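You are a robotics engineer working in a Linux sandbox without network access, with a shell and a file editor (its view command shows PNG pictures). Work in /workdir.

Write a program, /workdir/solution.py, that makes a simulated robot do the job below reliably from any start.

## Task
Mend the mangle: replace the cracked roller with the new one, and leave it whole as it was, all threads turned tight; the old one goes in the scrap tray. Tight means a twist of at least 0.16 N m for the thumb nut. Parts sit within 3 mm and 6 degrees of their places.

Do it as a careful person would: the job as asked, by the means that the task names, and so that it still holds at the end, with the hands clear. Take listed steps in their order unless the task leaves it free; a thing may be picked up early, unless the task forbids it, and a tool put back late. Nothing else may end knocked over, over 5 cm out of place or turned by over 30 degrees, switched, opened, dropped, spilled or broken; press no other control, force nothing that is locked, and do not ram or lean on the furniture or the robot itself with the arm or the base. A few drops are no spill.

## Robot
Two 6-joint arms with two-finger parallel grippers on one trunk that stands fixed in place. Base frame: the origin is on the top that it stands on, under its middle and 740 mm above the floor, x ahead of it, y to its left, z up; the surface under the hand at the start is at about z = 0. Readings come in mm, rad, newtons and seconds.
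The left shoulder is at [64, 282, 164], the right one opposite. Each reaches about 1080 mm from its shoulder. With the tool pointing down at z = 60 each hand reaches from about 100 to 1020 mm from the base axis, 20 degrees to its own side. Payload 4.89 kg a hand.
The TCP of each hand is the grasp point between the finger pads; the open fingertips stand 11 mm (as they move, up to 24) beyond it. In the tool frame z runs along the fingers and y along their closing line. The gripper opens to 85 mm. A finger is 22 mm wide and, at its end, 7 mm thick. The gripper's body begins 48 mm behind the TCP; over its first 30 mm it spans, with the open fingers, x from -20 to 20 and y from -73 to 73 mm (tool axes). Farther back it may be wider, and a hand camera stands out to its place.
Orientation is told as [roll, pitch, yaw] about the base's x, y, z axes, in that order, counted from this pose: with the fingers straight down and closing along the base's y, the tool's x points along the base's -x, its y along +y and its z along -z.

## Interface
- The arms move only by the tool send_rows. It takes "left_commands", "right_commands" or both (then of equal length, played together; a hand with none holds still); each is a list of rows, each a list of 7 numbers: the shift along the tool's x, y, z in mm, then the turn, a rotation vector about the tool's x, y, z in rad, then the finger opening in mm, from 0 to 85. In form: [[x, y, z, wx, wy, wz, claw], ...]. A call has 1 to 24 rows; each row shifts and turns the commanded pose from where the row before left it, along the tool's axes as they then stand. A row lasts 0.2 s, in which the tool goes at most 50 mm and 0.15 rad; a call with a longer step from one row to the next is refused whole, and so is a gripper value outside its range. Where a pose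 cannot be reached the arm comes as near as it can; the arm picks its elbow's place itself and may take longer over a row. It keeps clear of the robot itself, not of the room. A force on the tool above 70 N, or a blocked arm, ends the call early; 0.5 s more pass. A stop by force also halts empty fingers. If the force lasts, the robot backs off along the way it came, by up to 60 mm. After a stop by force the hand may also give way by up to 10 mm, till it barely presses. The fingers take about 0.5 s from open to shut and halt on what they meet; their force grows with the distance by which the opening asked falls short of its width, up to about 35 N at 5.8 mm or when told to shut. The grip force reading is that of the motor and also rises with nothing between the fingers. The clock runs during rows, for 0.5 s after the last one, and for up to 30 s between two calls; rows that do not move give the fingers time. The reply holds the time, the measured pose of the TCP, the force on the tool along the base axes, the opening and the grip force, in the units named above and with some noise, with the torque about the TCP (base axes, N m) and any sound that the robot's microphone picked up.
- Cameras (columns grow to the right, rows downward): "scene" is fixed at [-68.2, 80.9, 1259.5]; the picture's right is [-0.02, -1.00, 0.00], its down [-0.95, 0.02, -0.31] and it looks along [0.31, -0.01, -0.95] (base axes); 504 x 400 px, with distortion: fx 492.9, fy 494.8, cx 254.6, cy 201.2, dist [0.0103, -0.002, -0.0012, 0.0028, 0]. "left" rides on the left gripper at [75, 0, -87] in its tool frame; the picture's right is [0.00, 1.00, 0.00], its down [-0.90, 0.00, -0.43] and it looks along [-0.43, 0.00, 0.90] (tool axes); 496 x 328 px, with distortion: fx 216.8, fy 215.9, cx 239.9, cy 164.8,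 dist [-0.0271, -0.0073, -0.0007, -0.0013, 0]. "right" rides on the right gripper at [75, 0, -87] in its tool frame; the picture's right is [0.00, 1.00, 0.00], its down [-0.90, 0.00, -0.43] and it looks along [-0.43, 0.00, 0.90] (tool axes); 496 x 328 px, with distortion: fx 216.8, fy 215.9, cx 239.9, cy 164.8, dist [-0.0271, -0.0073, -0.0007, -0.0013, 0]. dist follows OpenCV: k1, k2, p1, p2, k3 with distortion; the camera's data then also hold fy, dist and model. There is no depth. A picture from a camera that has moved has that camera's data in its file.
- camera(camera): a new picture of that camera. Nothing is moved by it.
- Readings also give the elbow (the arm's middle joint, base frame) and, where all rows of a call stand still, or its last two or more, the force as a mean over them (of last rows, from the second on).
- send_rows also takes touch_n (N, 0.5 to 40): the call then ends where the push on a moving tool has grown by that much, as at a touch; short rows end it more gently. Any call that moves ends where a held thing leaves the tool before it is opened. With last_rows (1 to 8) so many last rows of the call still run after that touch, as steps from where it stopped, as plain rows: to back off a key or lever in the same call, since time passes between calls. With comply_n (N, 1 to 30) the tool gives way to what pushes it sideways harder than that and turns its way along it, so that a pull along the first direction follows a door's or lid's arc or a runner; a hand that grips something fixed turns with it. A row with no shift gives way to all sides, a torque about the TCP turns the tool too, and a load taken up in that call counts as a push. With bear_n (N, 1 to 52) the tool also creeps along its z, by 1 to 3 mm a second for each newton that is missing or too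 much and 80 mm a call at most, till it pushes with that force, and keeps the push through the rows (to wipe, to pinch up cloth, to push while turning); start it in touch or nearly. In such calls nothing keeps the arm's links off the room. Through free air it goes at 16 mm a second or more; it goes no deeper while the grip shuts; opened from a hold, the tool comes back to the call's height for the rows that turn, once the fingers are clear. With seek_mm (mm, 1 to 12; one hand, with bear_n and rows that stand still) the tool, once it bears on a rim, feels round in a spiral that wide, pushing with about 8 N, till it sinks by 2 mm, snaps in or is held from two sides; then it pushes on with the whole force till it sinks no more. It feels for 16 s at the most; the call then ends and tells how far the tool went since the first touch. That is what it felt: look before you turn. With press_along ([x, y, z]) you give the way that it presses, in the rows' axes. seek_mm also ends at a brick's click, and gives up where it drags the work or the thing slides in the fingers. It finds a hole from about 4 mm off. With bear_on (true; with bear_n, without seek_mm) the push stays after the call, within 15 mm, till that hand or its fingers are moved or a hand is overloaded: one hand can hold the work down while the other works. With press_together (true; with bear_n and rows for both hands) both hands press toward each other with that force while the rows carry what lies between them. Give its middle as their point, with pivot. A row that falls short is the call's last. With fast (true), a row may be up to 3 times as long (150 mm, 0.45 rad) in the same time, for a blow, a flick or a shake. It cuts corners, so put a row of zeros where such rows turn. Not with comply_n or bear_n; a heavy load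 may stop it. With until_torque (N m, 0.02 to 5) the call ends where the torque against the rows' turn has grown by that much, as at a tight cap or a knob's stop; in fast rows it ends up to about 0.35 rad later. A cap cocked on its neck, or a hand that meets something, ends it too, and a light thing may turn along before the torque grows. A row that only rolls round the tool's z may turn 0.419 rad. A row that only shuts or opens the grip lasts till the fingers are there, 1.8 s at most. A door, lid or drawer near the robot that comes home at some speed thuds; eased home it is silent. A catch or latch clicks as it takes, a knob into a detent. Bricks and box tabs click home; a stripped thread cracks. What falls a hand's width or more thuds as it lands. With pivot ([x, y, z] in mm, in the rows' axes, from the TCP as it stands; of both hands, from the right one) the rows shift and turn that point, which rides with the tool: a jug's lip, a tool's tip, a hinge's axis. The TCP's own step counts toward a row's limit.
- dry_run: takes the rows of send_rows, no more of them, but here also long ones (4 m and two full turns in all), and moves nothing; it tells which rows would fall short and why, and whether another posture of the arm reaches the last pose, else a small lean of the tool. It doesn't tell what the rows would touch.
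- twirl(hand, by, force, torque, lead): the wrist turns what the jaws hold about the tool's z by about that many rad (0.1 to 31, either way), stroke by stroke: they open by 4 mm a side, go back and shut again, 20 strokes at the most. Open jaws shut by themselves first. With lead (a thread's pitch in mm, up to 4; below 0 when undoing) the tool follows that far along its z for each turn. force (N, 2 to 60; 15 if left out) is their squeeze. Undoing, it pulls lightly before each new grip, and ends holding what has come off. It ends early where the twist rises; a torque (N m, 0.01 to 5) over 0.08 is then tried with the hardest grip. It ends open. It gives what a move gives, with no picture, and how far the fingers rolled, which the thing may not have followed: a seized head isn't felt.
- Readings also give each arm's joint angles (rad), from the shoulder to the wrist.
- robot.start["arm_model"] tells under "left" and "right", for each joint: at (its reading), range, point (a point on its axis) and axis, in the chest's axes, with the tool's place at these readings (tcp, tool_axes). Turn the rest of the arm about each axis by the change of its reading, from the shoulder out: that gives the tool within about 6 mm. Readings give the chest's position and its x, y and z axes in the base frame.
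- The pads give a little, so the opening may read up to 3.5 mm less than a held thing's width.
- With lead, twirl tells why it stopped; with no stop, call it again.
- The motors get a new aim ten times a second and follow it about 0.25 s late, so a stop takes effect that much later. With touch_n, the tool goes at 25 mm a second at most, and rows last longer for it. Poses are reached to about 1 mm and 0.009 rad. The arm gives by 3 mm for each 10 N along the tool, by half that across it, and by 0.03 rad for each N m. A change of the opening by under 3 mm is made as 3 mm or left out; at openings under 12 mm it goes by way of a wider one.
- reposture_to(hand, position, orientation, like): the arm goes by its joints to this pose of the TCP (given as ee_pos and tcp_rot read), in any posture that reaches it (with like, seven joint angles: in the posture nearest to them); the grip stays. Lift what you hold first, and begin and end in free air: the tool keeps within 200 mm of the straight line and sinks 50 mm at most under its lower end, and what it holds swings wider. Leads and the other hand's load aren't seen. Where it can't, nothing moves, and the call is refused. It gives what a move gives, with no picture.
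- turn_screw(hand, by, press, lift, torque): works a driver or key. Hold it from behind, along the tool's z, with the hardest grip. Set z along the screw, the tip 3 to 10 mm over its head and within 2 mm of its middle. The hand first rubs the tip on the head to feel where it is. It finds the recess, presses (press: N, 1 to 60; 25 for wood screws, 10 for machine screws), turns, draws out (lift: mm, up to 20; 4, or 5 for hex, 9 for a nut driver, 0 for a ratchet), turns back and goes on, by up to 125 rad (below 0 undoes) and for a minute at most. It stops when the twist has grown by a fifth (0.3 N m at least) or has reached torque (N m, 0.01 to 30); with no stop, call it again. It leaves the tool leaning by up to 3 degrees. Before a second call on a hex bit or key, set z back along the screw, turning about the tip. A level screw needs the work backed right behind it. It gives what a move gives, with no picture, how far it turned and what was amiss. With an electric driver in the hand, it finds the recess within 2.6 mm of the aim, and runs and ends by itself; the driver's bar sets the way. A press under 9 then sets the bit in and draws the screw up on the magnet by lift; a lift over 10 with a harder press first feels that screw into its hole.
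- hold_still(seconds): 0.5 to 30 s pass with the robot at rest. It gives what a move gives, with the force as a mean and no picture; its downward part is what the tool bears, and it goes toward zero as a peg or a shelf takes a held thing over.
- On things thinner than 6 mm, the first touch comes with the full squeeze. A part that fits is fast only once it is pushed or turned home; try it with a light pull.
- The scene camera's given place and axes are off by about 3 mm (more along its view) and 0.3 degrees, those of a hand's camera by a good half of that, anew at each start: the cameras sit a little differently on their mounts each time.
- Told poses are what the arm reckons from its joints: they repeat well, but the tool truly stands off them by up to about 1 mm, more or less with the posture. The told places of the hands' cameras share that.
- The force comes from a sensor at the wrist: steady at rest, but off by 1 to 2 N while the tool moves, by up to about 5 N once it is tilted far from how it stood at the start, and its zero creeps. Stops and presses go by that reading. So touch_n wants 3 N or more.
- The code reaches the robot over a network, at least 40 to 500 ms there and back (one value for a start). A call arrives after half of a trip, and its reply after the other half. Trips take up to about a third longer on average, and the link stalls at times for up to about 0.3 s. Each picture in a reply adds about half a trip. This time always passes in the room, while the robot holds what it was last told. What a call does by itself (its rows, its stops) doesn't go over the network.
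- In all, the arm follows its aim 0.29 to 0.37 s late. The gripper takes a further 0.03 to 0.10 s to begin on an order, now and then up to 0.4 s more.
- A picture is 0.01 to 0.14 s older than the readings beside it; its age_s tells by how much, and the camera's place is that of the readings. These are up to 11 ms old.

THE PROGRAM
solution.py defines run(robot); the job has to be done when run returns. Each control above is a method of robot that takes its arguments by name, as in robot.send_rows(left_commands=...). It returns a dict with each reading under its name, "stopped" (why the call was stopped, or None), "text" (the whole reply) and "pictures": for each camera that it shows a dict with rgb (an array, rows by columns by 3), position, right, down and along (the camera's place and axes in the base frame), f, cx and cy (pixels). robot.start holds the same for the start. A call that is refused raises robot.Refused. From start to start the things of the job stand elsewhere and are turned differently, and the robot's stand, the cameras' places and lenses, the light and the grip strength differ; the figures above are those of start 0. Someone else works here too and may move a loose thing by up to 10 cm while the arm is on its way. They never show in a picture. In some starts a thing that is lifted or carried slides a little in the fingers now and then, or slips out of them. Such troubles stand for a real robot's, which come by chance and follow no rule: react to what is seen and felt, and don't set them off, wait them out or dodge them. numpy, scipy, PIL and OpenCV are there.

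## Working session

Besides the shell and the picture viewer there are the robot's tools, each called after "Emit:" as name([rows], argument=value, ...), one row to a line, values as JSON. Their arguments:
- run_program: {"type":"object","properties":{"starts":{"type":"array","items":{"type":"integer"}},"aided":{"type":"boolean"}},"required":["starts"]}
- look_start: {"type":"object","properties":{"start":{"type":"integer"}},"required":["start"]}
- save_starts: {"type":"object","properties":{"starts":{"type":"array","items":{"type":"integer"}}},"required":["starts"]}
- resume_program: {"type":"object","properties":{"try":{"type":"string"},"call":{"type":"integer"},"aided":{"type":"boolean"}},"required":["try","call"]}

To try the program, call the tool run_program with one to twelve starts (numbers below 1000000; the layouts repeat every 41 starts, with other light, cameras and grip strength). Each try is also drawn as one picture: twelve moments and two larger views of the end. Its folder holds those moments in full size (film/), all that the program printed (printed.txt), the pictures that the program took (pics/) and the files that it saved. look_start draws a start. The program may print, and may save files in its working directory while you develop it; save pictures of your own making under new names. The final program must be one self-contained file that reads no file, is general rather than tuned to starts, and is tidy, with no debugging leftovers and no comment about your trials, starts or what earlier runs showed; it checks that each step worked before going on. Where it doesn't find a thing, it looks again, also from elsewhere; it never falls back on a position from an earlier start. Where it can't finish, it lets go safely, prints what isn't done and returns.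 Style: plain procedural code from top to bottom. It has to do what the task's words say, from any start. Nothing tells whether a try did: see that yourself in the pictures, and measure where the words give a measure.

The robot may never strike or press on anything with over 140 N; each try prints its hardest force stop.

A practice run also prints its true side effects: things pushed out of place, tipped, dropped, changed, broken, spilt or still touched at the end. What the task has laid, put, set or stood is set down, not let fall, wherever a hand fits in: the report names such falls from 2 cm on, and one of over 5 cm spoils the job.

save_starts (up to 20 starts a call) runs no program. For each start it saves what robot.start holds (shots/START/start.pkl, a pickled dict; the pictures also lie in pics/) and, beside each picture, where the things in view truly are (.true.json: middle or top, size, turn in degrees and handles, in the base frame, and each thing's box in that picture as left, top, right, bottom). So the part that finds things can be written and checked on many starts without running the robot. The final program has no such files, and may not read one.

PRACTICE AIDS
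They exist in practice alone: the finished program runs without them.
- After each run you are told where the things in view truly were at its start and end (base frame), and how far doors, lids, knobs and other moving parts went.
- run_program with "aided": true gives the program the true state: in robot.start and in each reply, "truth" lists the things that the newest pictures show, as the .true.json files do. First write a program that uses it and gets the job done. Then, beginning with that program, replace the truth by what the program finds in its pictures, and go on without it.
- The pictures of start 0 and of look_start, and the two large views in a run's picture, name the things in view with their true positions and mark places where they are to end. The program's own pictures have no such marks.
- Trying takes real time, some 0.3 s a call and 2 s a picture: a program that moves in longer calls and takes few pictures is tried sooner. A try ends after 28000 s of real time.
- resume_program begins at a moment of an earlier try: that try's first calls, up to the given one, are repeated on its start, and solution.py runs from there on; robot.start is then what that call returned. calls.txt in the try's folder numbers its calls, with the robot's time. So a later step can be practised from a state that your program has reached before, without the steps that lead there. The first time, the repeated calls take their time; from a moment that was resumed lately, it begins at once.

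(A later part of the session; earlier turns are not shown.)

```bash
cd /workdir/dev && cat build.sh && wc -l *.py && cat core.py vis.py
```

```text
#!/bin/bash
cd /workdir/dev
if [ "$1" = final ]; then cat core.py vis.py mod.py find.py plan.py look.py job.py > ../solution.py
else cat core.py vis.py mod.py find.py plan.py look.py job.py dbg.py $1 > ../solution.py; fi
python3 -c "import ast;ast.parse(open('/workdir/solution.py').read())" && wc -l ../solution.py
   256 core.py
    54 cstat.py
    94 dbg.py
   137 find.py
     7 g1.py
    13 g2.py
    22 geo.py
   302 job.py
    44 lib0.py
    69 lib1.py
   197 look.py
    85 mock.py
    40 mod.py
    10 mont.py
   258 plan.py
   170 skel.py
    14 summ.py
    13 t1.py
    15 t10.py
    23 t11.py
    28 t12.py
    26 t13.py
    20 t14.py
     8 t15.py
    16 t2.py
    38 t3.py
    10 t4.py
    20 t5.py
    44 t6.py
    11 t7.py
    18 t8.py
    45 t9.py
    10 t_arm.py
    15 t_fing.py
    39 tl.py
    13 up.py
   180 vis.py
  2364 total
"""Mends the mangle: takes off the nuts, the yoke and the blocks, swaps the roller and builds it up again."""
import itertools

import cv2
import numpy as np
from scipy.spatial.distance import cdist
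from scipy.spatial.transform import Rotation

PI = np.pi
ORIGIN = np.zeros(3)
X, Y, Z = np.eye(3)
HANDS = ('right', 'left')

# The mangle's frame: u across it, v along its rollers, z up from the table. Heights are those of the parts' middles.
ROD_V, BLOCK_V = 137.0, 100.0
ROLLER_Z, BLOCK_Z, YOKE_Z, NUT_Z, LOOSE_NUT_Z = 130.0, 166.0, 201.0, 217.0, 225.0
PLATE_TOP, TRAY_FLOOR, CRADLE_LIFT = 12.0, 4.0, 15.0
THREAD_PITCH = 1.25
TIGHT_TWIST, FINAL_TWIST = 0.16, 0.42

ROLL_LIMIT = 2.97

world = {}


class Stuck(Exception):
    """A step of the job could not be finished."""


class Dropped(Exception):
    """The thing in the hand has slipped out."""


# ---------------------------------------------------------------- geometry

def spin(vector):
    return Rotation.from_rotvec(vector).as_matrix()


def wrap(angle):
    return (angle + PI) % (2 * PI) - PI


def heading(yaw):
    return np.array([np.cos(yaw), np.sin(yaw), 0.0])


def bearing(vector):
    return np.arctan2(vector[1], vector[0])


def apart(a, b):
    """Distance between two points as seen from above."""
    return np.linalg.norm(a[:2] - b[:2])


def tool_axes(yaw, pitch=0.0, roll=0.0):
    """Tool axes for fingers down and the camera looking along yaw."""
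    return Rotation.from_euler('xyz', [roll, pitch, yaw]).as_matrix() @ np.diag([-1.0, 1.0, -1.0])


def on_mangle(u, v, z):
    return world['origin'] + spin(Z * world['yaw']) @ np.array([u, v, z], float)


def box(centre, R, size):
    return np.asarray(centre, float), R, np.asarray(size, float) / 2


def corners(solid):
    centre, R, half = solid
    return centre + (half * np.array(list(np.ndindex(2, 2, 2))) * 2 - half) @ R.T


def stack(boxes):
    return [np.array(column) for column in zip(*boxes)]


def placed(spheres, p, R):
    """Spheres (x, y, z, radius) taken from their own axes to a pose."""
    return np.c_[p + spheres[:, :3] @ R.T, spheres[:, 3]]


def gap(spheres, stacked):
    """Least distance between any of the spheres and any of the stacked boxes."""
    centres, axes, halves = stacked
    over = np.abs((spheres[:, :3] - centres[:, None]) @ axes) - halves[:, None]
    return (np.linalg.norm(np.maximum(over, 0), axis=2) + np.minimum(over.max(axis=2), 0) - spheres[:, 3]).min()


def spacing(first, second):
    """Least distance between two sets of spheres."""
    return (cdist(first[:, :3], second[:, :3]) - first[:, 3:] - second[:, 3]).min()


def lowest(spheres):
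    return (spheres[:, 2] - spheres[:, 3]).min()


# ---------------------------------------------------------------- the robot's shape

def other(hand):
    return HANDS[1 - HANDS.index(hand)]


def ready_pose(hand):
    """High over the table, looking down."""
    return np.array([320.0, 260.0 if hand == 'left' else -260.0, 480.0]), tool_axes(0)


def standby_pose(hand):
    """Raised upright, out of the other arm's way."""
    side = 1 if hand == 'left' else -1
    return np.array([350.0, side * 98.0, 1000.0]), tool_axes(-side * PI / 6, -PI / 2 + 0.1)


def tip_reach(opening):
    """How far the fingertips stand beyond the TCP."""
    return np.sqrt(57.15 ** 2 - (opening / 2 - 4.9) ** 2) - 32.8


def arm_posture(hand, p, R):
    """Swing, wrist roll and link spheres (ten a link, from the shoulder out) for a pose; None if out of reach."""
    side = 1.0 if hand == 'right' else -1.0
    shoulder = world['shoulder'][hand]
    wrist = p - 242 * R[:, 2]
    if apart(wrist, shoulder) < 170:
        return None
    swing = bearing(wrist - shoulder) - side * np.arcsin(134 / apart(wrist, shoulder))
    out, inward = heading(swing), side * heading(swing + PI / 2)
    last = side * np.cross(R[:, 2], inward)
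    last /= np.linalg.norm(last)
    fore = wrist - 100 * last - 127 * inward
    far, high = (fore - shoulder) @ out, fore[2] - shoulder[2]
    span = np.hypot(far, high)
    if not 135 < span < 812:
        return None
    lift = np.arctan2(high, far) + np.arccos((425 ** 2 + span ** 2 - 392 ** 2) / (850 * span))
    elbow = shoulder + 425 * (np.cos(lift) * out + np.sin(lift) * Z)
    roll = np.arctan2(np.cross(R[:, 0], last) @ R[:, 2], -R[:, 0] @ last)
    starts = [shoulder, shoulder + 138 * inward, elbow, elbow, fore - 15 * inward, wrist - 100 * last, wrist]
    ends = [shoulder + 150 * inward, elbow + 138 * inward, elbow + 150 * inward, fore, fore + 127 * inward, wrist,
            p - 115 * R[:, 2]]
    centres = np.linspace(starts, ends, 10, axis=1).reshape(-1, 3)
    return swing, roll, np.c_[centres, np.repeat([66, 50, 64, 48, 46, 46, 43], 10)]


def hand_spheres(p, R, opening):
    half, tip = opening / 2, tip_reach(opening)
    finger = [(half + 3.5, tip - 4, 4, 7), (half + 5, tip - 13, 6, 5), (half + 7, tip - 25, 8, 3),
              (half + 13, tip - 42, 13, 6), (half / 2 + 34, tip - 60, 16, 4), (48, -75, 20, 0)]
    fingers = [(sx * x, sy * y, z, r) for y, z, r, x in finger for sx in (-1, 1) for sy in (-1, 1)]
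    return placed(np.array(fingers + [(0, 0, -84, 38), (45, 0, -118, 22), (82, 0, -102, 28)]), p, R)


def clearance(hand, p, R, jaw, stacked, carried=None):
    """The least room round the arm, the hand and the spheres that it carries; far below zero if out of reach."""
    posture = arm_posture(hand, p, R)
    if posture is None or abs(posture[1]) > ROLL_LIMIT:
        return -100.0
    arm, tool = posture[2], hand_spheres(p, R, jaw)
    if lowest(tool) < 0.5:
        return -50.0
    if carried is not None:
        tool = np.vstack([tool, placed(carried, p, R)])
    body = np.vstack([arm[:20], world['feet']])
    return min(gap(tool, stacked), gap(arm, stacked) - 6, lowest(arm) - 10,
               spacing(np.vstack([arm[40:], tool]), body) - 10,
               spacing(np.vstack([arm, tool]), world['resting'][other(hand)]) - 15)


# ---------------------------------------------------------------- moving

def reading(hand, name):
    return world['reply'][hand + '_' + name]


def measured(hand):
    roll, pitch, yaw = reading(hand, 'tcp_rot')
    return np.array(reading(hand, 'ee_pos'), float), tool_axes(yaw, pitch, roll)


def force(hand):
    return np.array(world['reply'].get(hand + '_mean force', reading(hand, 'wrist_force')), float)


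def wrist_roll(hand):
    """The last joint, counted as a turn about the tool's z."""
    return reading(hand, 'joint angles')[6] * (1 if hand == 'right' else -1)


def still_rows(jaw, count=2):
    return [[0, 0, 0, 0, 0, 0, jaw]] * count


def roll_rows(angle, jaw, advance=0.0):
    count = int(abs(angle) / 0.415) + 1
    return [[0, 0, advance / count, 0, 0, angle / count, jaw]] * count


def send(hand, rows, **options):
    """Play rows and keep track of the commanded pose. Returns whether they ran to their end."""
    for first in range(0, len(rows), 24):
        part = [[float(value) for value in row] for row in rows[first:first + 24]]
        world['reply'] = world['robot'].send_rows(**{hand + '_commands': part}, **options)
        world['jaw'][hand] = part[-1][6]
        p, R = world['aim'][hand]
        for row in part:
            p, R = p + R @ row[:3], R @ spin(row[3:6])
        at, axes = measured(hand)
        astray = np.linalg.norm(at - p) > 12 or Rotation.from_matrix(axes.T @ R).magnitude() > 0.15
        ended = bool(world['reply']['stopped']) or astray
        world['aim'][hand] = (at, axes) if ended or 'bear_n' in options else (p, R)
        if world['load'] and reading(hand, 'opening') < 8:
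            raise Dropped
        if ended:
            return False
    return True


def set_jaw(hand, jaw):
    send(hand, still_rows(jaw))


def path(hand, start, goal, step):
    """Poses along a straight line, turning the way that the last joint's range allows."""
    (p0, R0), (p1, R1) = start, goal
    first, last = arm_posture(hand, p0, R0), arm_posture(hand, p1, R1)
    turn = wrap(bearing(R1[:, 1]) - bearing(R0[:, 1]))
    if first and last:
        allowed = (last[0] - first[0]) - (last[1] - first[1])
        turn += 2 * PI * np.round((allowed - turn) / (2 * PI))
    lean = Rotation.from_matrix((spin(Z * turn) @ R0).T @ R1).as_rotvec()
    count = int(max(np.linalg.norm(p1 - p0) / step, (abs(turn) + np.linalg.norm(lean)) / 0.148)) + 1
    return [(p0 + t * (p1 - p0), spin(Z * turn * t) @ R0 @ spin(lean * t)) for t in np.linspace(0, 1, count + 1)]


def move(hand, p, R=None, jaw=None, step=45.0, pause=0, **options):
    start = world['aim'][hand]
    jaw = world['jaw'][hand] if jaw is None else jaw
    poses = path(hand, start, (p, start[1] if R is None else R), step)
    rows = [[*(Ra.T @ (pb - pa)), *Rotation.from_matrix(Ra.T @ Rb).as_rotvec(), jaw]
            for (pa, Ra), (pb, Rb) in zip(poses, poses[1:])]
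    return send(hand, rows + still_rows(jaw, pause), **options)


def move_exactly(hand, p, R=None, jaw=None, step=25.0):
    """In free air: go to the pose, and take out what the measured pose is still off."""
    R = world['aim'][hand][1] if R is None else R
    for _ in range(3):
        if not move(hand, p, R, jaw, step, pause=2):
            return False
        at, axes = world['aim'][hand] = measured(hand)
        if np.linalg.norm(at - p) < 0.45 and Rotation.from_matrix(axes.T @ R).magnitude() < 0.005:
            break
    return np.linalg.norm(at - p) < 3


# ---------------------------------------------------------------- pictures

# Colours relative to the table's: log(R/G), log(G/B), log(brightness).
COLOURS = {
    'table': [(0.01, 0.02, -0.25), (0, -0.01, 0), (-0.03, -0.06, 0.25), (0.01, 0.03, -0.7)],
    'wood': [(0, 0.13, 0), (-0.02, 0.09, 0.35), (-0.04, 0.05, 0.5), (-0.1, 0.04, 0.6)],
    'brass': [(0, 0.32, 0), (-0.04, 0.24, 0.45), (-0.12, 0.14, 0.8), (0.04, 0.48, -0.3)],
    'orange': [(0.12, 0.28, -0.3), (0.08, 0.18, -0.1), (0.16, 0.38, -0.7), (0.09, 0.17, -0.8)],
    'cream': [(-0.16, -0.12, 0.55), (-0.14, -0.09, 0.1)],
    'glare': [(-0.22, -0.22, 0.85), (-0.22, -0.05, 0.9)],
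    'grey': [(-0.17, -0.15, -0.6), (-0.35, -0.45, -0.4), (-0.45, -0.35, 0.2)],
    'black': [(-0.17, -0.15, -1.2), (-0.08, -0.05, -1.4)],
    'green': [(-0.5, 0, -0.55), (-0.38, -0.1, 0.15), (-0.3, 0.05, -0.7)],
    'red': [(0.25, -0.2, -0.1), (0.5, -0.17, -0.5), (0.75, -0.1, -1.2)],
}


def colour_shares(rgb):
    """For each colour class, how far every pixel belongs to it."""
    red, green, blue = np.moveaxis(np.log(cv2.GaussianBlur(rgb, (0, 0), 0.8) + 6), -1, 0)
    tint = np.dstack([red - green, green - blue, green])
    brown = tint[(np.abs(tint[..., 0] - 0.25) < 0.16) & (np.abs(tint[..., 1] - 0.27) < 0.17) & (green > 3.9)]
    table = np.median(brown, axis=0) if len(brown) > 500 else np.array([0.22, 0.27, 4.75])
    for _ in range(4):
        close = brown[np.linalg.norm(brown[:, :2] - table[:2], axis=1) < 0.05]
        table = np.median(close, axis=0) if len(close) > 200 else table
    scale = np.array([1.3, 1.0, 0.18], np.float32)
    tint = (tint - table.astype(np.float32)) * scale
    apart = np.stack([np.min([np.linalg.norm(tint - scale * np.float32(shade), axis=2) for shade in shades], axis=0)
                      for shades in COLOURS.values()])
    weight = np.exp((apart.min(axis=0) - apart) / 0.015)
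    return dict(zip(COLOURS, weight / weight.sum(axis=0)))


def project(view, points):
    local = (points - view['position']) @ view['axes']
    return local[..., :2] / np.maximum(local[..., 2:], 1.0) * view['focal'] + view['centre']


def sample(image, pixels):
    """The image at these pixels; zero outside it."""
    flat = np.clip(pixels, -9, 2000).reshape(-1, 2).astype(np.float32)
    flat = np.pad(flat, ((0, -len(flat) % 1024), (0, 0))).reshape(-1, 1024, 2)
    values = cv2.remap(image, flat, None, cv2.INTER_LINEAR).reshape(-1, *image.shape[2:])
    return values[:pixels.size // 2].reshape(pixels.shape[:-1] + image.shape[2:])


def fill_hull(image, view, points, value):
    if ((points - view['position']) @ view['axes'][:, 2]).min() > 5:
        hull = cv2.convexHull(np.clip(project(view, points), -4000, 4000).round().astype(np.int32))
        cv2.fillConvexPoly(image, hull, value)


def make_view(picture, hand, tool, opening):
    """A picture without distortion, with its camera's pose and a mask of what the fingers leave free."""
    matrix = np.array([[picture['f'], 0, picture['cx']], [0, picture['fy'], picture['cy']], [0, 0, 1]])
    rgb = cv2.undistort(picture['rgb'].astype(np.float32), matrix, np.array(picture['dist'], float))
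    (p, R), (position, axes) = tool, world['mount'][hand]
    view = {'rgb': rgb, 'position': p + R @ position, 'axes': R @ axes,
            'focal': np.diag(matrix)[:2], 'centre': matrix[:2, 2] - 0.5}
    mixed = rgb @ np.float32([[0.33, 1.2, 0], [0.34, -1.2, 1.2], [0.33, 0, -1.2]])
    view['mixed'] = cv2.GaussianBlur(mixed, (0, 0), 0.6)
    free = cv2.erode((rgb.max(axis=2) > 0).astype(np.float32), np.ones((7, 7)), borderValue=0)
    half, tip = opening / 2, tip_reach(opening)
    finger = [(12, half + 0.5, tip + 1), (12, half + 8, tip + 1), (12, half + 17, tip - 14), (12, half + 0.5, tip - 38)]
    links = [(20, half, tip - 39), (17, half + 31, tip - 42), (20, 10, -62), (17, half / 2 + 52, -68), (20, 12, -85)]
    for piece in (finger, links, [(13, 0, -47), (13, 38, -47), (38, 0, -70), (38, 38, -70)]):
        for side in (-1, 1):
            corners = np.array([(sign * x, side * y, z) for x, y, z in piece for sign in (-1, 1)])
            fill_hull(free, view, p + corners @ R.T, 0)
    view['free'] = free
    return view


# ---------------------------------------------------------------- fitting outlines

def line(start, end, spacing=3.0):
    start, end = np.array(start, float), np.array(end, float)
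    length = np.linalg.norm(end - start)
    count = int(min(length / spacing, 45)) + 1
    steps = (np.arange(count)[:, None] + 0.5) / count
    return np.hstack([start + steps * (end - start), np.tile((end - start) / length, (count, 1))])


def ring(centre, axis, radius):
    first, second = np.roll(axis, 1), np.roll(axis, 2)
    angles = np.linspace(0, 2 * PI, int(12 + 2 * radius), endpoint=False)[:, None]
    return np.hstack([centre + radius * (np.cos(angles) * first + np.sin(angles) * second),
                      np.cos(angles) * second - np.sin(angles) * first])


def shape(bricks=(), drums=(), marks=()):
    """A model made of bricks (centre, size), drums (centre, axis, radius, length) and further edges."""
    edges, solids = list(marks), []
    for centre, size in bricks:
        centre, half = np.array(centre, float), np.array(size) / 2
        for axis in np.eye(3):
            for first, second in ((1, 1), (1, -1), (-1, 1), (-1, -1)):
                middle = centre + half * (first * np.roll(axis, 1) + second * np.roll(axis, 2))
                edges.append(line(middle - half * axis, middle + half * axis))
        normals = np.vstack([np.eye(3), -np.eye(3)])
        solids.append((normals, normals @ centre + np.tile(half, 2) - 0.3))
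    for centre, axis, radius, length in drums:
        edges += [ring(centre + end * axis * length / 2, axis, radius) for end in (-1, 1)]
        normals = np.vstack([axis, -axis, ring(0, axis, 1.0)[:, :3]])
        reach = np.r_[[length / 2 - 0.3] * 2, np.full(len(normals) - 2, 0.965 * radius)]
        solids.append((normals, normals @ centre + reach))
    boxes = list(bricks) + [(centre, np.where(axis, length, 2 * radius)) for centre, axis, radius, length in drums]
    return {'edges': np.vstack(edges), 'solids': solids, 'drums': drums, 'boxes': boxes}


def seen_edges(model, eye):
    """The model's edge points, with their directions, that can be seen from eye (in its own axes)."""
    edges = [model['edges']]
    for centre, axis, radius, length in model['drums']:
        toward = eye - centre - axis * ((eye - centre) @ axis)
        near = radius / max(np.linalg.norm(toward), 1e-6)
        if near < 0.9:
            for side in (-1, 1):
                limb = centre + near * (near * toward + side * np.sqrt(1 - near ** 2) * np.cross(axis, toward))
                edges.append(line(limb - axis * length / 2, limb + axis * length / 2))
    edges = np.vstack(edges)
    for normals, offsets in model['solids']:
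        rate = (eye - edges[:, :3]) @ normals.T
        cross = (offsets - edges[:, :3] @ normals.T) / np.where(np.abs(rate) < 1e-9, 1e-9, rate)
        enter, leave = np.where(rate < 0, cross, 0).max(axis=1), np.where(rate >= 0, cross, 1).min(axis=1)
        edges = edges[np.maximum(enter, 0) >= leave]
    return edges


def match_edges(view, model, pose, reach):
    """For each seen edge point: the Jacobian, the way to the nearest step in the picture, and how clear that is."""
    p, R = pose
    edges = seen_edges(model, (view['position'] - p) @ R)
    pixels = project(view, p + edges[:, :3] @ R.T)
    keep = sample(view['free'], pixels) > 0.9
    edges, pixels = edges[keep], pixels[keep]
    if len(edges) == 0:
        return np.zeros((0, 6)), np.zeros(0), np.zeros(0)
    points = edges[:, :3]
    moved = [project(view, p + (points + 0.01 * step) @ R.T) - pixels
             for step in [edges[:, 3:], X, Y, Z, *(np.cross(axis, points) / 100 for axis in np.eye(3))]]
    along = moved[0] / np.maximum(np.linalg.norm(moved[0], axis=1, keepdims=True), 1e-9)
    across = along[:, ::-1] * [-1, 1]
    jacobian = np.stack([(step * across).sum(axis=1) for step in moved[1:]], axis=1) * np.repeat([100, 10000], 3)
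    ways = np.arange(-reach - 1, reach + 1.01, 0.5)
    grid = pixels[:, None] + ways[:, None] * across[:, None]
    profile = sum(sample(view['mixed'], grid + shift * along[:, None]) for shift in (-1.2, 0, 1.2)) / 3
    slope = np.linalg.norm(profile[:, 2:] - profile[:, :-2], axis=2)
    clear = slope / (0.06 * profile[:, 1:-1, 0] + 4)
    clear = clear ** 2 / (1 + clear ** 2) * (sample(view['free'], grid[:, 1:-1]) > 0.9)
    peaks = (slope[:, 1:-1] >= slope[:, :-2]) & (slope[:, 1:-1] > slope[:, 2:])
    merit = peaks * clear[:, 1:-1] * np.exp(-0.5 * (ways[2:-2] / (0.7 * reach)) ** 2)
    rows, best = np.arange(len(points)), merit.argmax(axis=1)
    before, top, after = (slope[rows, best + step] for step in range(3))
    way = ways[2:-2][best] + 0.25 * np.clip((after - before) / np.maximum(2 * top - before - after, 1e-6), -1, 1)
    return jacobian, way, clear[rows, best + 1] * peaks[rows, best]


def fit_pose(views, model, pose, slack, reaches=(5, 5, 4, 3, 2, 2, 2)):
    """Pull a model's outline onto the pictures' edges. slack is the doubt in mm and rad, in the model's axes.

    Returns the pose and the share of the outline that found an edge."""
    p, R = pose
    total, stiffness, share = np.zeros(6), np.diag(1 / np.maximum(slack, 1e-5) ** 2), 0.0
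    for reach in reaches:
        jacobian, way, clear = (np.concatenate(column) for column in
                                zip(*[match_edges(view, model, (p, R), reach) for view in views]))
        if len(way) < 20:
            return pose, 0.0
        step = np.zeros(6)
        for tolerance in reach * np.array([1.0, 0.5, 0.3, 0.25]):
            weight = clear ** 2 / (1 + ((way - jacobian @ step) / tolerance) ** 2) ** 2 * min(1, 150 / len(way))
            step = np.linalg.solve(jacobian.T @ (weight[:, None] * jacobian) + stiffness,
                                   jacobian.T @ (weight * way) - stiffness @ total)
        p, R, total = p + R @ step[:3], R @ spin(step[3:]), total + step
        share = np.mean(clear * np.exp(-0.5 * ((way - jacobian @ step) / 0.7) ** 2))
    return (p, R), share
```

```bash
cd /workdir/dev && cat mod.py find.py
```

```text
# ---------------------------------------------------------------- the things

# The robot's own mast and its foot, and the place of a camera on its hand.
MAST = [((-15, 0, 60), np.eye(3), (230, 120, 120)), ((-108, 0, 560), spin(-0.18 * Y), (60, 60, 920))]
CAMERA_MOUNT = np.array([75.0, 0.0, -87.0]), Rotation.from_euler('xyz', [-25.49, 0, 90], degrees=True).as_matrix()

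# Straight pieces of the open gripper's outline, as its own camera sees them (tool axes, one side).
GRIPPER_OUTLINE = [((10.99, 47.98, 7.92), (11.08, 43.3, 7.49)), ((6.68, 42.0, 9.6), (-6.53, 41.84, 9.02)),
                   ((-9.26, 41.97, 5.54), (-9.48, 42.05, -22.33)), ((11.69, 12.89, -49.16), (11.36, 7.51, -48.98)),
                   ((11.35, 5.84, -49.48), (11.37, 1.0, -50.8)), ((7.59, 55.67, -2.13), (7.69, 55.65, -19.66)),
                   ((11.84, 43.65, 3.94), (11.93, 43.6, -23.62))]

# Each part in its own axes, from its middle: x is the way that lies along the rollers, z is up.
NUT = shape(drums=[(2 * Z, Z, 14.8, 12), (-6 * Z, Z, 8.5, 4)], marks=[ring(end * 8 * Z, Z, 3.9) for end in (-1, 1)])
NUT_DISC = shape(drums=NUT['drums'][:1])
BLOCK = shape(bricks=[((-10.4, 0, -3), (2.8, 31.5, 48)), ((10.4, 0, -3), (2.8, 31.5, 48)), ((0, 0, -3), (18, 18, 48))],
              drums=[(24.3 * Z, Z, 7.5, 6.6)])
YOKE = shape(bricks=[(ORIGIN, (304, 32, 16))],
             marks=[ring(side * ROD_V * X + end * 8 * Z, Z, 4.75) for side in (-1, 1) for end in (-1, 1)])
ROLLER = shape(drums=[(ORIGIN, X, 21, 168), (ORIGIN, X, 8.4, 229)])
TRAY = shape(bricks=[(side * 138 * X, (4, 115, 30)) for side in (-1, 1)]
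             + [(side * 55.5 * Y, (280, 4, 30)) for side in (-1, 1)])
CRADLE = shape(bricks=[(-9 * Z, (140, 60, 8)), (-60 * X, (20, 60, 26)), (60 * X, (20, 60, 26))])


def calibrate(hand, picture):
    """Correct the camera's place on the hand by the outline of the open fingers in its picture."""
    position, axes = world['mount'][hand]
    view = make_view(picture, hand, (ORIGIN, np.eye(3)), 85)
    view['free'][:-3] = 1
    model = shape(marks=[line(np.multiply(a, (1, side, 1)) - position, np.multiply(b, (1, side, 1)) - position, 1.5)
                         for a, b in GRIPPER_OUTLINE for side in (-1, 1)])
    starts = [ORIGIN] + [sign * 2.5 * axes[:, i] for sign in (-1, 1) for i in range(3)]
    slack = np.array([2, 2, 2, 0.0015, 0.0015, 0.0015])
    (p, R), share = max((fit_pose([view], model, (position + start, np.eye(3)), slack, (8, 6, 4, 3, 2, 2))
                         for start in starts), key=lambda result: result[1])
    if share > 0.6:
        world['mount'][hand] = R.T @ (position - p) + position, R.T @ axes


# ---------------------------------------------------------------- searching pictures

UPRIGHT, ON_END, ON_SIDE, UPSIDE_DOWN = np.eye(3), spin(Y * PI / 2), spin(X * PI / 2), spin(X * PI)

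# size: the box that holds it, coloured: the part of that box that shows its colours; rests: the ways it may lie;
# turns: how many headings are tried; share: how much of its outline must be seen to believe it;
# grip: the TCP's height over its middle; free: the lift that takes it clear of its seat.
KINDS = {
    'nut': dict(model=NUT, size=(29, 29, 16), colours=('brass', 'orange', 'glare'), turns=12, share=0.42,
                rests=(UPRIGHT, UPSIDE_DOWN, ON_SIDE), grip=18.5, free=22, bias=(0.6, 0, -0.5)),
    'block': dict(model=BLOCK, size=(24, 32, 54), colours=('orange', 'brass', 'black'), turns=24, share=0.36,
                  rests=(UPRIGHT, ON_END, ON_SIDE), grip=24.5, free=35, bias=(1.0, 0, 0.3)),
    'yoke': dict(model=YOKE, size=(304, 32, 16), colours=('wood', 'brass', 'glare'), turns=45, share=0.5,
                 rests=(UPRIGHT, ON_SIDE), grip=17.5, free=46, bias=(0, 0, 1.8)),
    'old roller': dict(model=ROLLER, size=(229, 42, 42), coloured=(168, 42, 42), colours=('orange', 'brass'),
                       turns=21, share=0.35, rests=(UPRIGHT,), grip=8, free=55, bias=ORIGIN),
    'new roller': dict(model=ROLLER, size=(226, 42, 42), colours=('cream', 'glare'),
                       turns=21, share=0.4, rests=(UPRIGHT,), grip=8, free=55, bias=ORIGIN),
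    'tray': dict(model=TRAY, size=(280, 115, 30), colours=('red',), turns=15, rests=(UPRIGHT,)),
    'cradle': dict(model=CRADLE, size=(140, 60, 26), colours=('wood', 'glare'), turns=15, rests=(UPRIGHT,)),
    'plate': dict(size=(282, 110, 12), colours=('green',), turns=15, rests=(UPRIGHT,)),
}


def shares(view, *colours):
    if 'shares' not in view:
        view['shares'] = colour_shares(view['rgb'])
    return view['free'] * sum(view['shares'][colour] for colour in colours)


def cast(view, pixels, height):
    """Where the rays through these pixels come down to a height."""
    rays = np.c_[(pixels - view['centre']) / view['focal'], np.ones(len(pixels))] @ view['axes'].T
    return (view['position'] + rays * (height - view['position'][2]) / np.minimum(rays[:, 2:], -1e-3))[:, :2]


def table_bounds(views):
    """The lowest and the highest x and y at which the views show the table's top."""
    masks = [cv2.morphologyEx(np.uint8(shares(view, 'table') > 0.5), cv2.MORPH_OPEN, np.ones((9, 9))) for view in views]
    points = np.vstack([cast(view, np.argwhere(mask)[:, ::-1], 0) for view, mask in zip(views, masks)])
    if len(points) < 1000:
        raise Stuck('the table is not to be seen')
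    return np.percentile(points, [0.03, 99.97], axis=0)


def colour_layers(view, colours, hidden):
    """Where the colours show, and where they could show: over the table and beside the hidden boxes."""
    free = view['free'].copy()
    low, high = world['table']
    ground = cast(view, np.argwhere(free >= 0)[:, ::-1], 0).reshape(*free.shape, 2)
    free[(ground[..., 0] > high[0] - 8) | (ground[..., 1] < low[1]) | (ground[..., 1] > high[1])] = 0
    for solid in hidden:
        fill_hull(free, view, corners(solid), 0)
    return np.dstack([free * shares(view, *colours), free])


def colour_score(view, layers, size, rest, places):
    """How well a box at each of these places (x, y, z, yaw) is filled, and not overrun, by the colour."""
    half = np.array(size) / 2
    inner = half - np.minimum(0.3 * half, 5)
    inside = np.stack(np.meshgrid(*[np.linspace(-h, h, int(np.clip(h / 8 + 2, 2, 8))) for h in inner]), -1)
    inside = inside.reshape(-1, 3) @ rest.T
    a, b, c = np.abs(rest) @ half
    top = np.array([point for t in np.linspace(-0.7, 0.7, 5) for sign in (-1, 1)
                    for point in ((t * a, sign * (b + 5), c), (sign * (a + 5), t * b, c))])
    points = np.vstack([inside, top, top * (1, 1, -1)])
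    cos, sin = np.cos(places[:, 3:]), np.sin(places[:, 3:])
    turned = np.dstack([cos * points[:, 0] - sin * points[:, 1], sin * points[:, 0] + cos * points[:, 1],
                        np.broadcast_to(points[:, 2], (len(places), len(points)))])
    values = sample(layers, project(view, places[:, None, :3] + turned))
    filled, seen = values[:, :len(inside)].mean(axis=1).T
    overrun = values[:, len(inside):, 0].reshape(len(places), 2, -1).min(axis=1).mean(axis=1)
    return 2 * filled / (1 + seen) - 0.8 * overrun


def search(view, thing, hidden=(), near=None, radius=150.0, floor=0.0):
    """Rough poses of a thing that rests at the height floor, best first, each with its score."""
    layers = colour_layers(view, thing['colours'], hidden)
    pixels = np.argwhere(layers[..., 0] > 0.5)[:, ::-1]
    size, found = thing.get('coloured', thing['size']), []
    for rest in thing['rests']:
        half = np.abs(rest) @ size / 2
        pitch, height, turn = half[:2].min() / 3, floor + half[2], 2 * PI / thing['turns']
        seeds = cast(view, pixels, height)
        if near is not None:
            seeds = seeds[np.linalg.norm(seeds - near[:2], axis=1) < radius]
        seeds = np.unique((seeds / pitch).round(), axis=0) * pitch
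        seeds = seeds[::len(seeds) // 1200 + 1]
        places = np.array([(x, y, height, turn * i) for x, y in seeds for i in range(thing['turns'])])
        scores = colour_score(view, layers, size, rest, places) if len(seeds) else np.zeros(1)
        for _ in range(3):
            if scores.max() < 0.2:
                break
            place = places[scores.argmax()]
            scores[np.linalg.norm(places[:, :2] - place[:2], axis=1) < half[:2].max()] = 0
            for shrink in (1.0, 0.7, 0.4, 0.2):
                steps = np.array(list(np.ndindex(5, 5, 1, 5))) - (2, 2, 0, 2)
                tries = place + steps * shrink * (pitch, pitch, 0, turn / 2)
                merit = colour_score(view, layers, size, rest, tries)
                place = tries[merit > merit.max() - 0.005].mean(axis=0)
            found.append((merit.max(), (place[:3], spin(Z * place[3]) @ rest)))
    return sorted(found, key=lambda entry: -entry[0])


def fit_thing(views, thing, pose, sideways, upward, yaw, reaches=(6, 5, 4, 3, 2, 2)):
    """Fit a resting thing's outline; the doubts are given along the base's axes."""
    share_out = np.abs(pose[1].T)
    slack = np.r_[share_out @ (sideways, sideways, upward), share_out @ (0, 0, yaw)]
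    (p, R), share = fit_pose(views, thing['model'], pose, slack, reaches)
    return (p, spin(Z * Rotation.from_matrix(R @ pose[1].T).as_rotvec()[2]) @ pose[1]), share


def leaflet_boxes(views):
    """Boxes for the leaflet, a tent of card, from the long line in which its front meets the table."""
    points = []
    for view in views:
        card = np.uint8(colour_layers(view, ('cream', 'glare'), ())[..., 0] > 0.5)
        card = cv2.morphologyEx(card, cv2.MORPH_OPEN, np.ones((5, 5)))
        beside = cv2.dilate(np.uint8(shares(view, 'table') > 0.5), np.ones((3, 3)))
        points.append(cast(view, np.argwhere(card & beside)[:, ::-1], 0))
    points = np.vstack(points + [np.zeros((1, 2))])
    best = points[:0]
    for yaw in np.arange(-0.7, 0.7, 0.012):
        depth = points @ heading(yaw)[:2]
        for level in np.unique((depth / 4).round()) * 4:
            inliers = points[np.abs(depth - level) < 4]
            if len(inliers) > len(best):
                best, R, front = inliers, spin(Z * yaw), level
    across = np.sort(best @ R[:2, 1])
    across = max(np.split(across, np.flatnonzero(np.diff(across) > 120) + 1), key=len)
    if np.ptp(across) < 250:
        return []
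    foot, width = R @ (front, (across[0] + across[-1]) / 2, 0), 420 + abs(420 - np.ptp(across))
    return [box(foot + R @ (70, 0, 131), R @ spin(Y * 0.46), (8, width, 296)),
            box(foot + R @ (162, 0, 133), R, (64, width, 266)), box(foot + R @ (115, 0, 40), R, (150, width, 80))]
```

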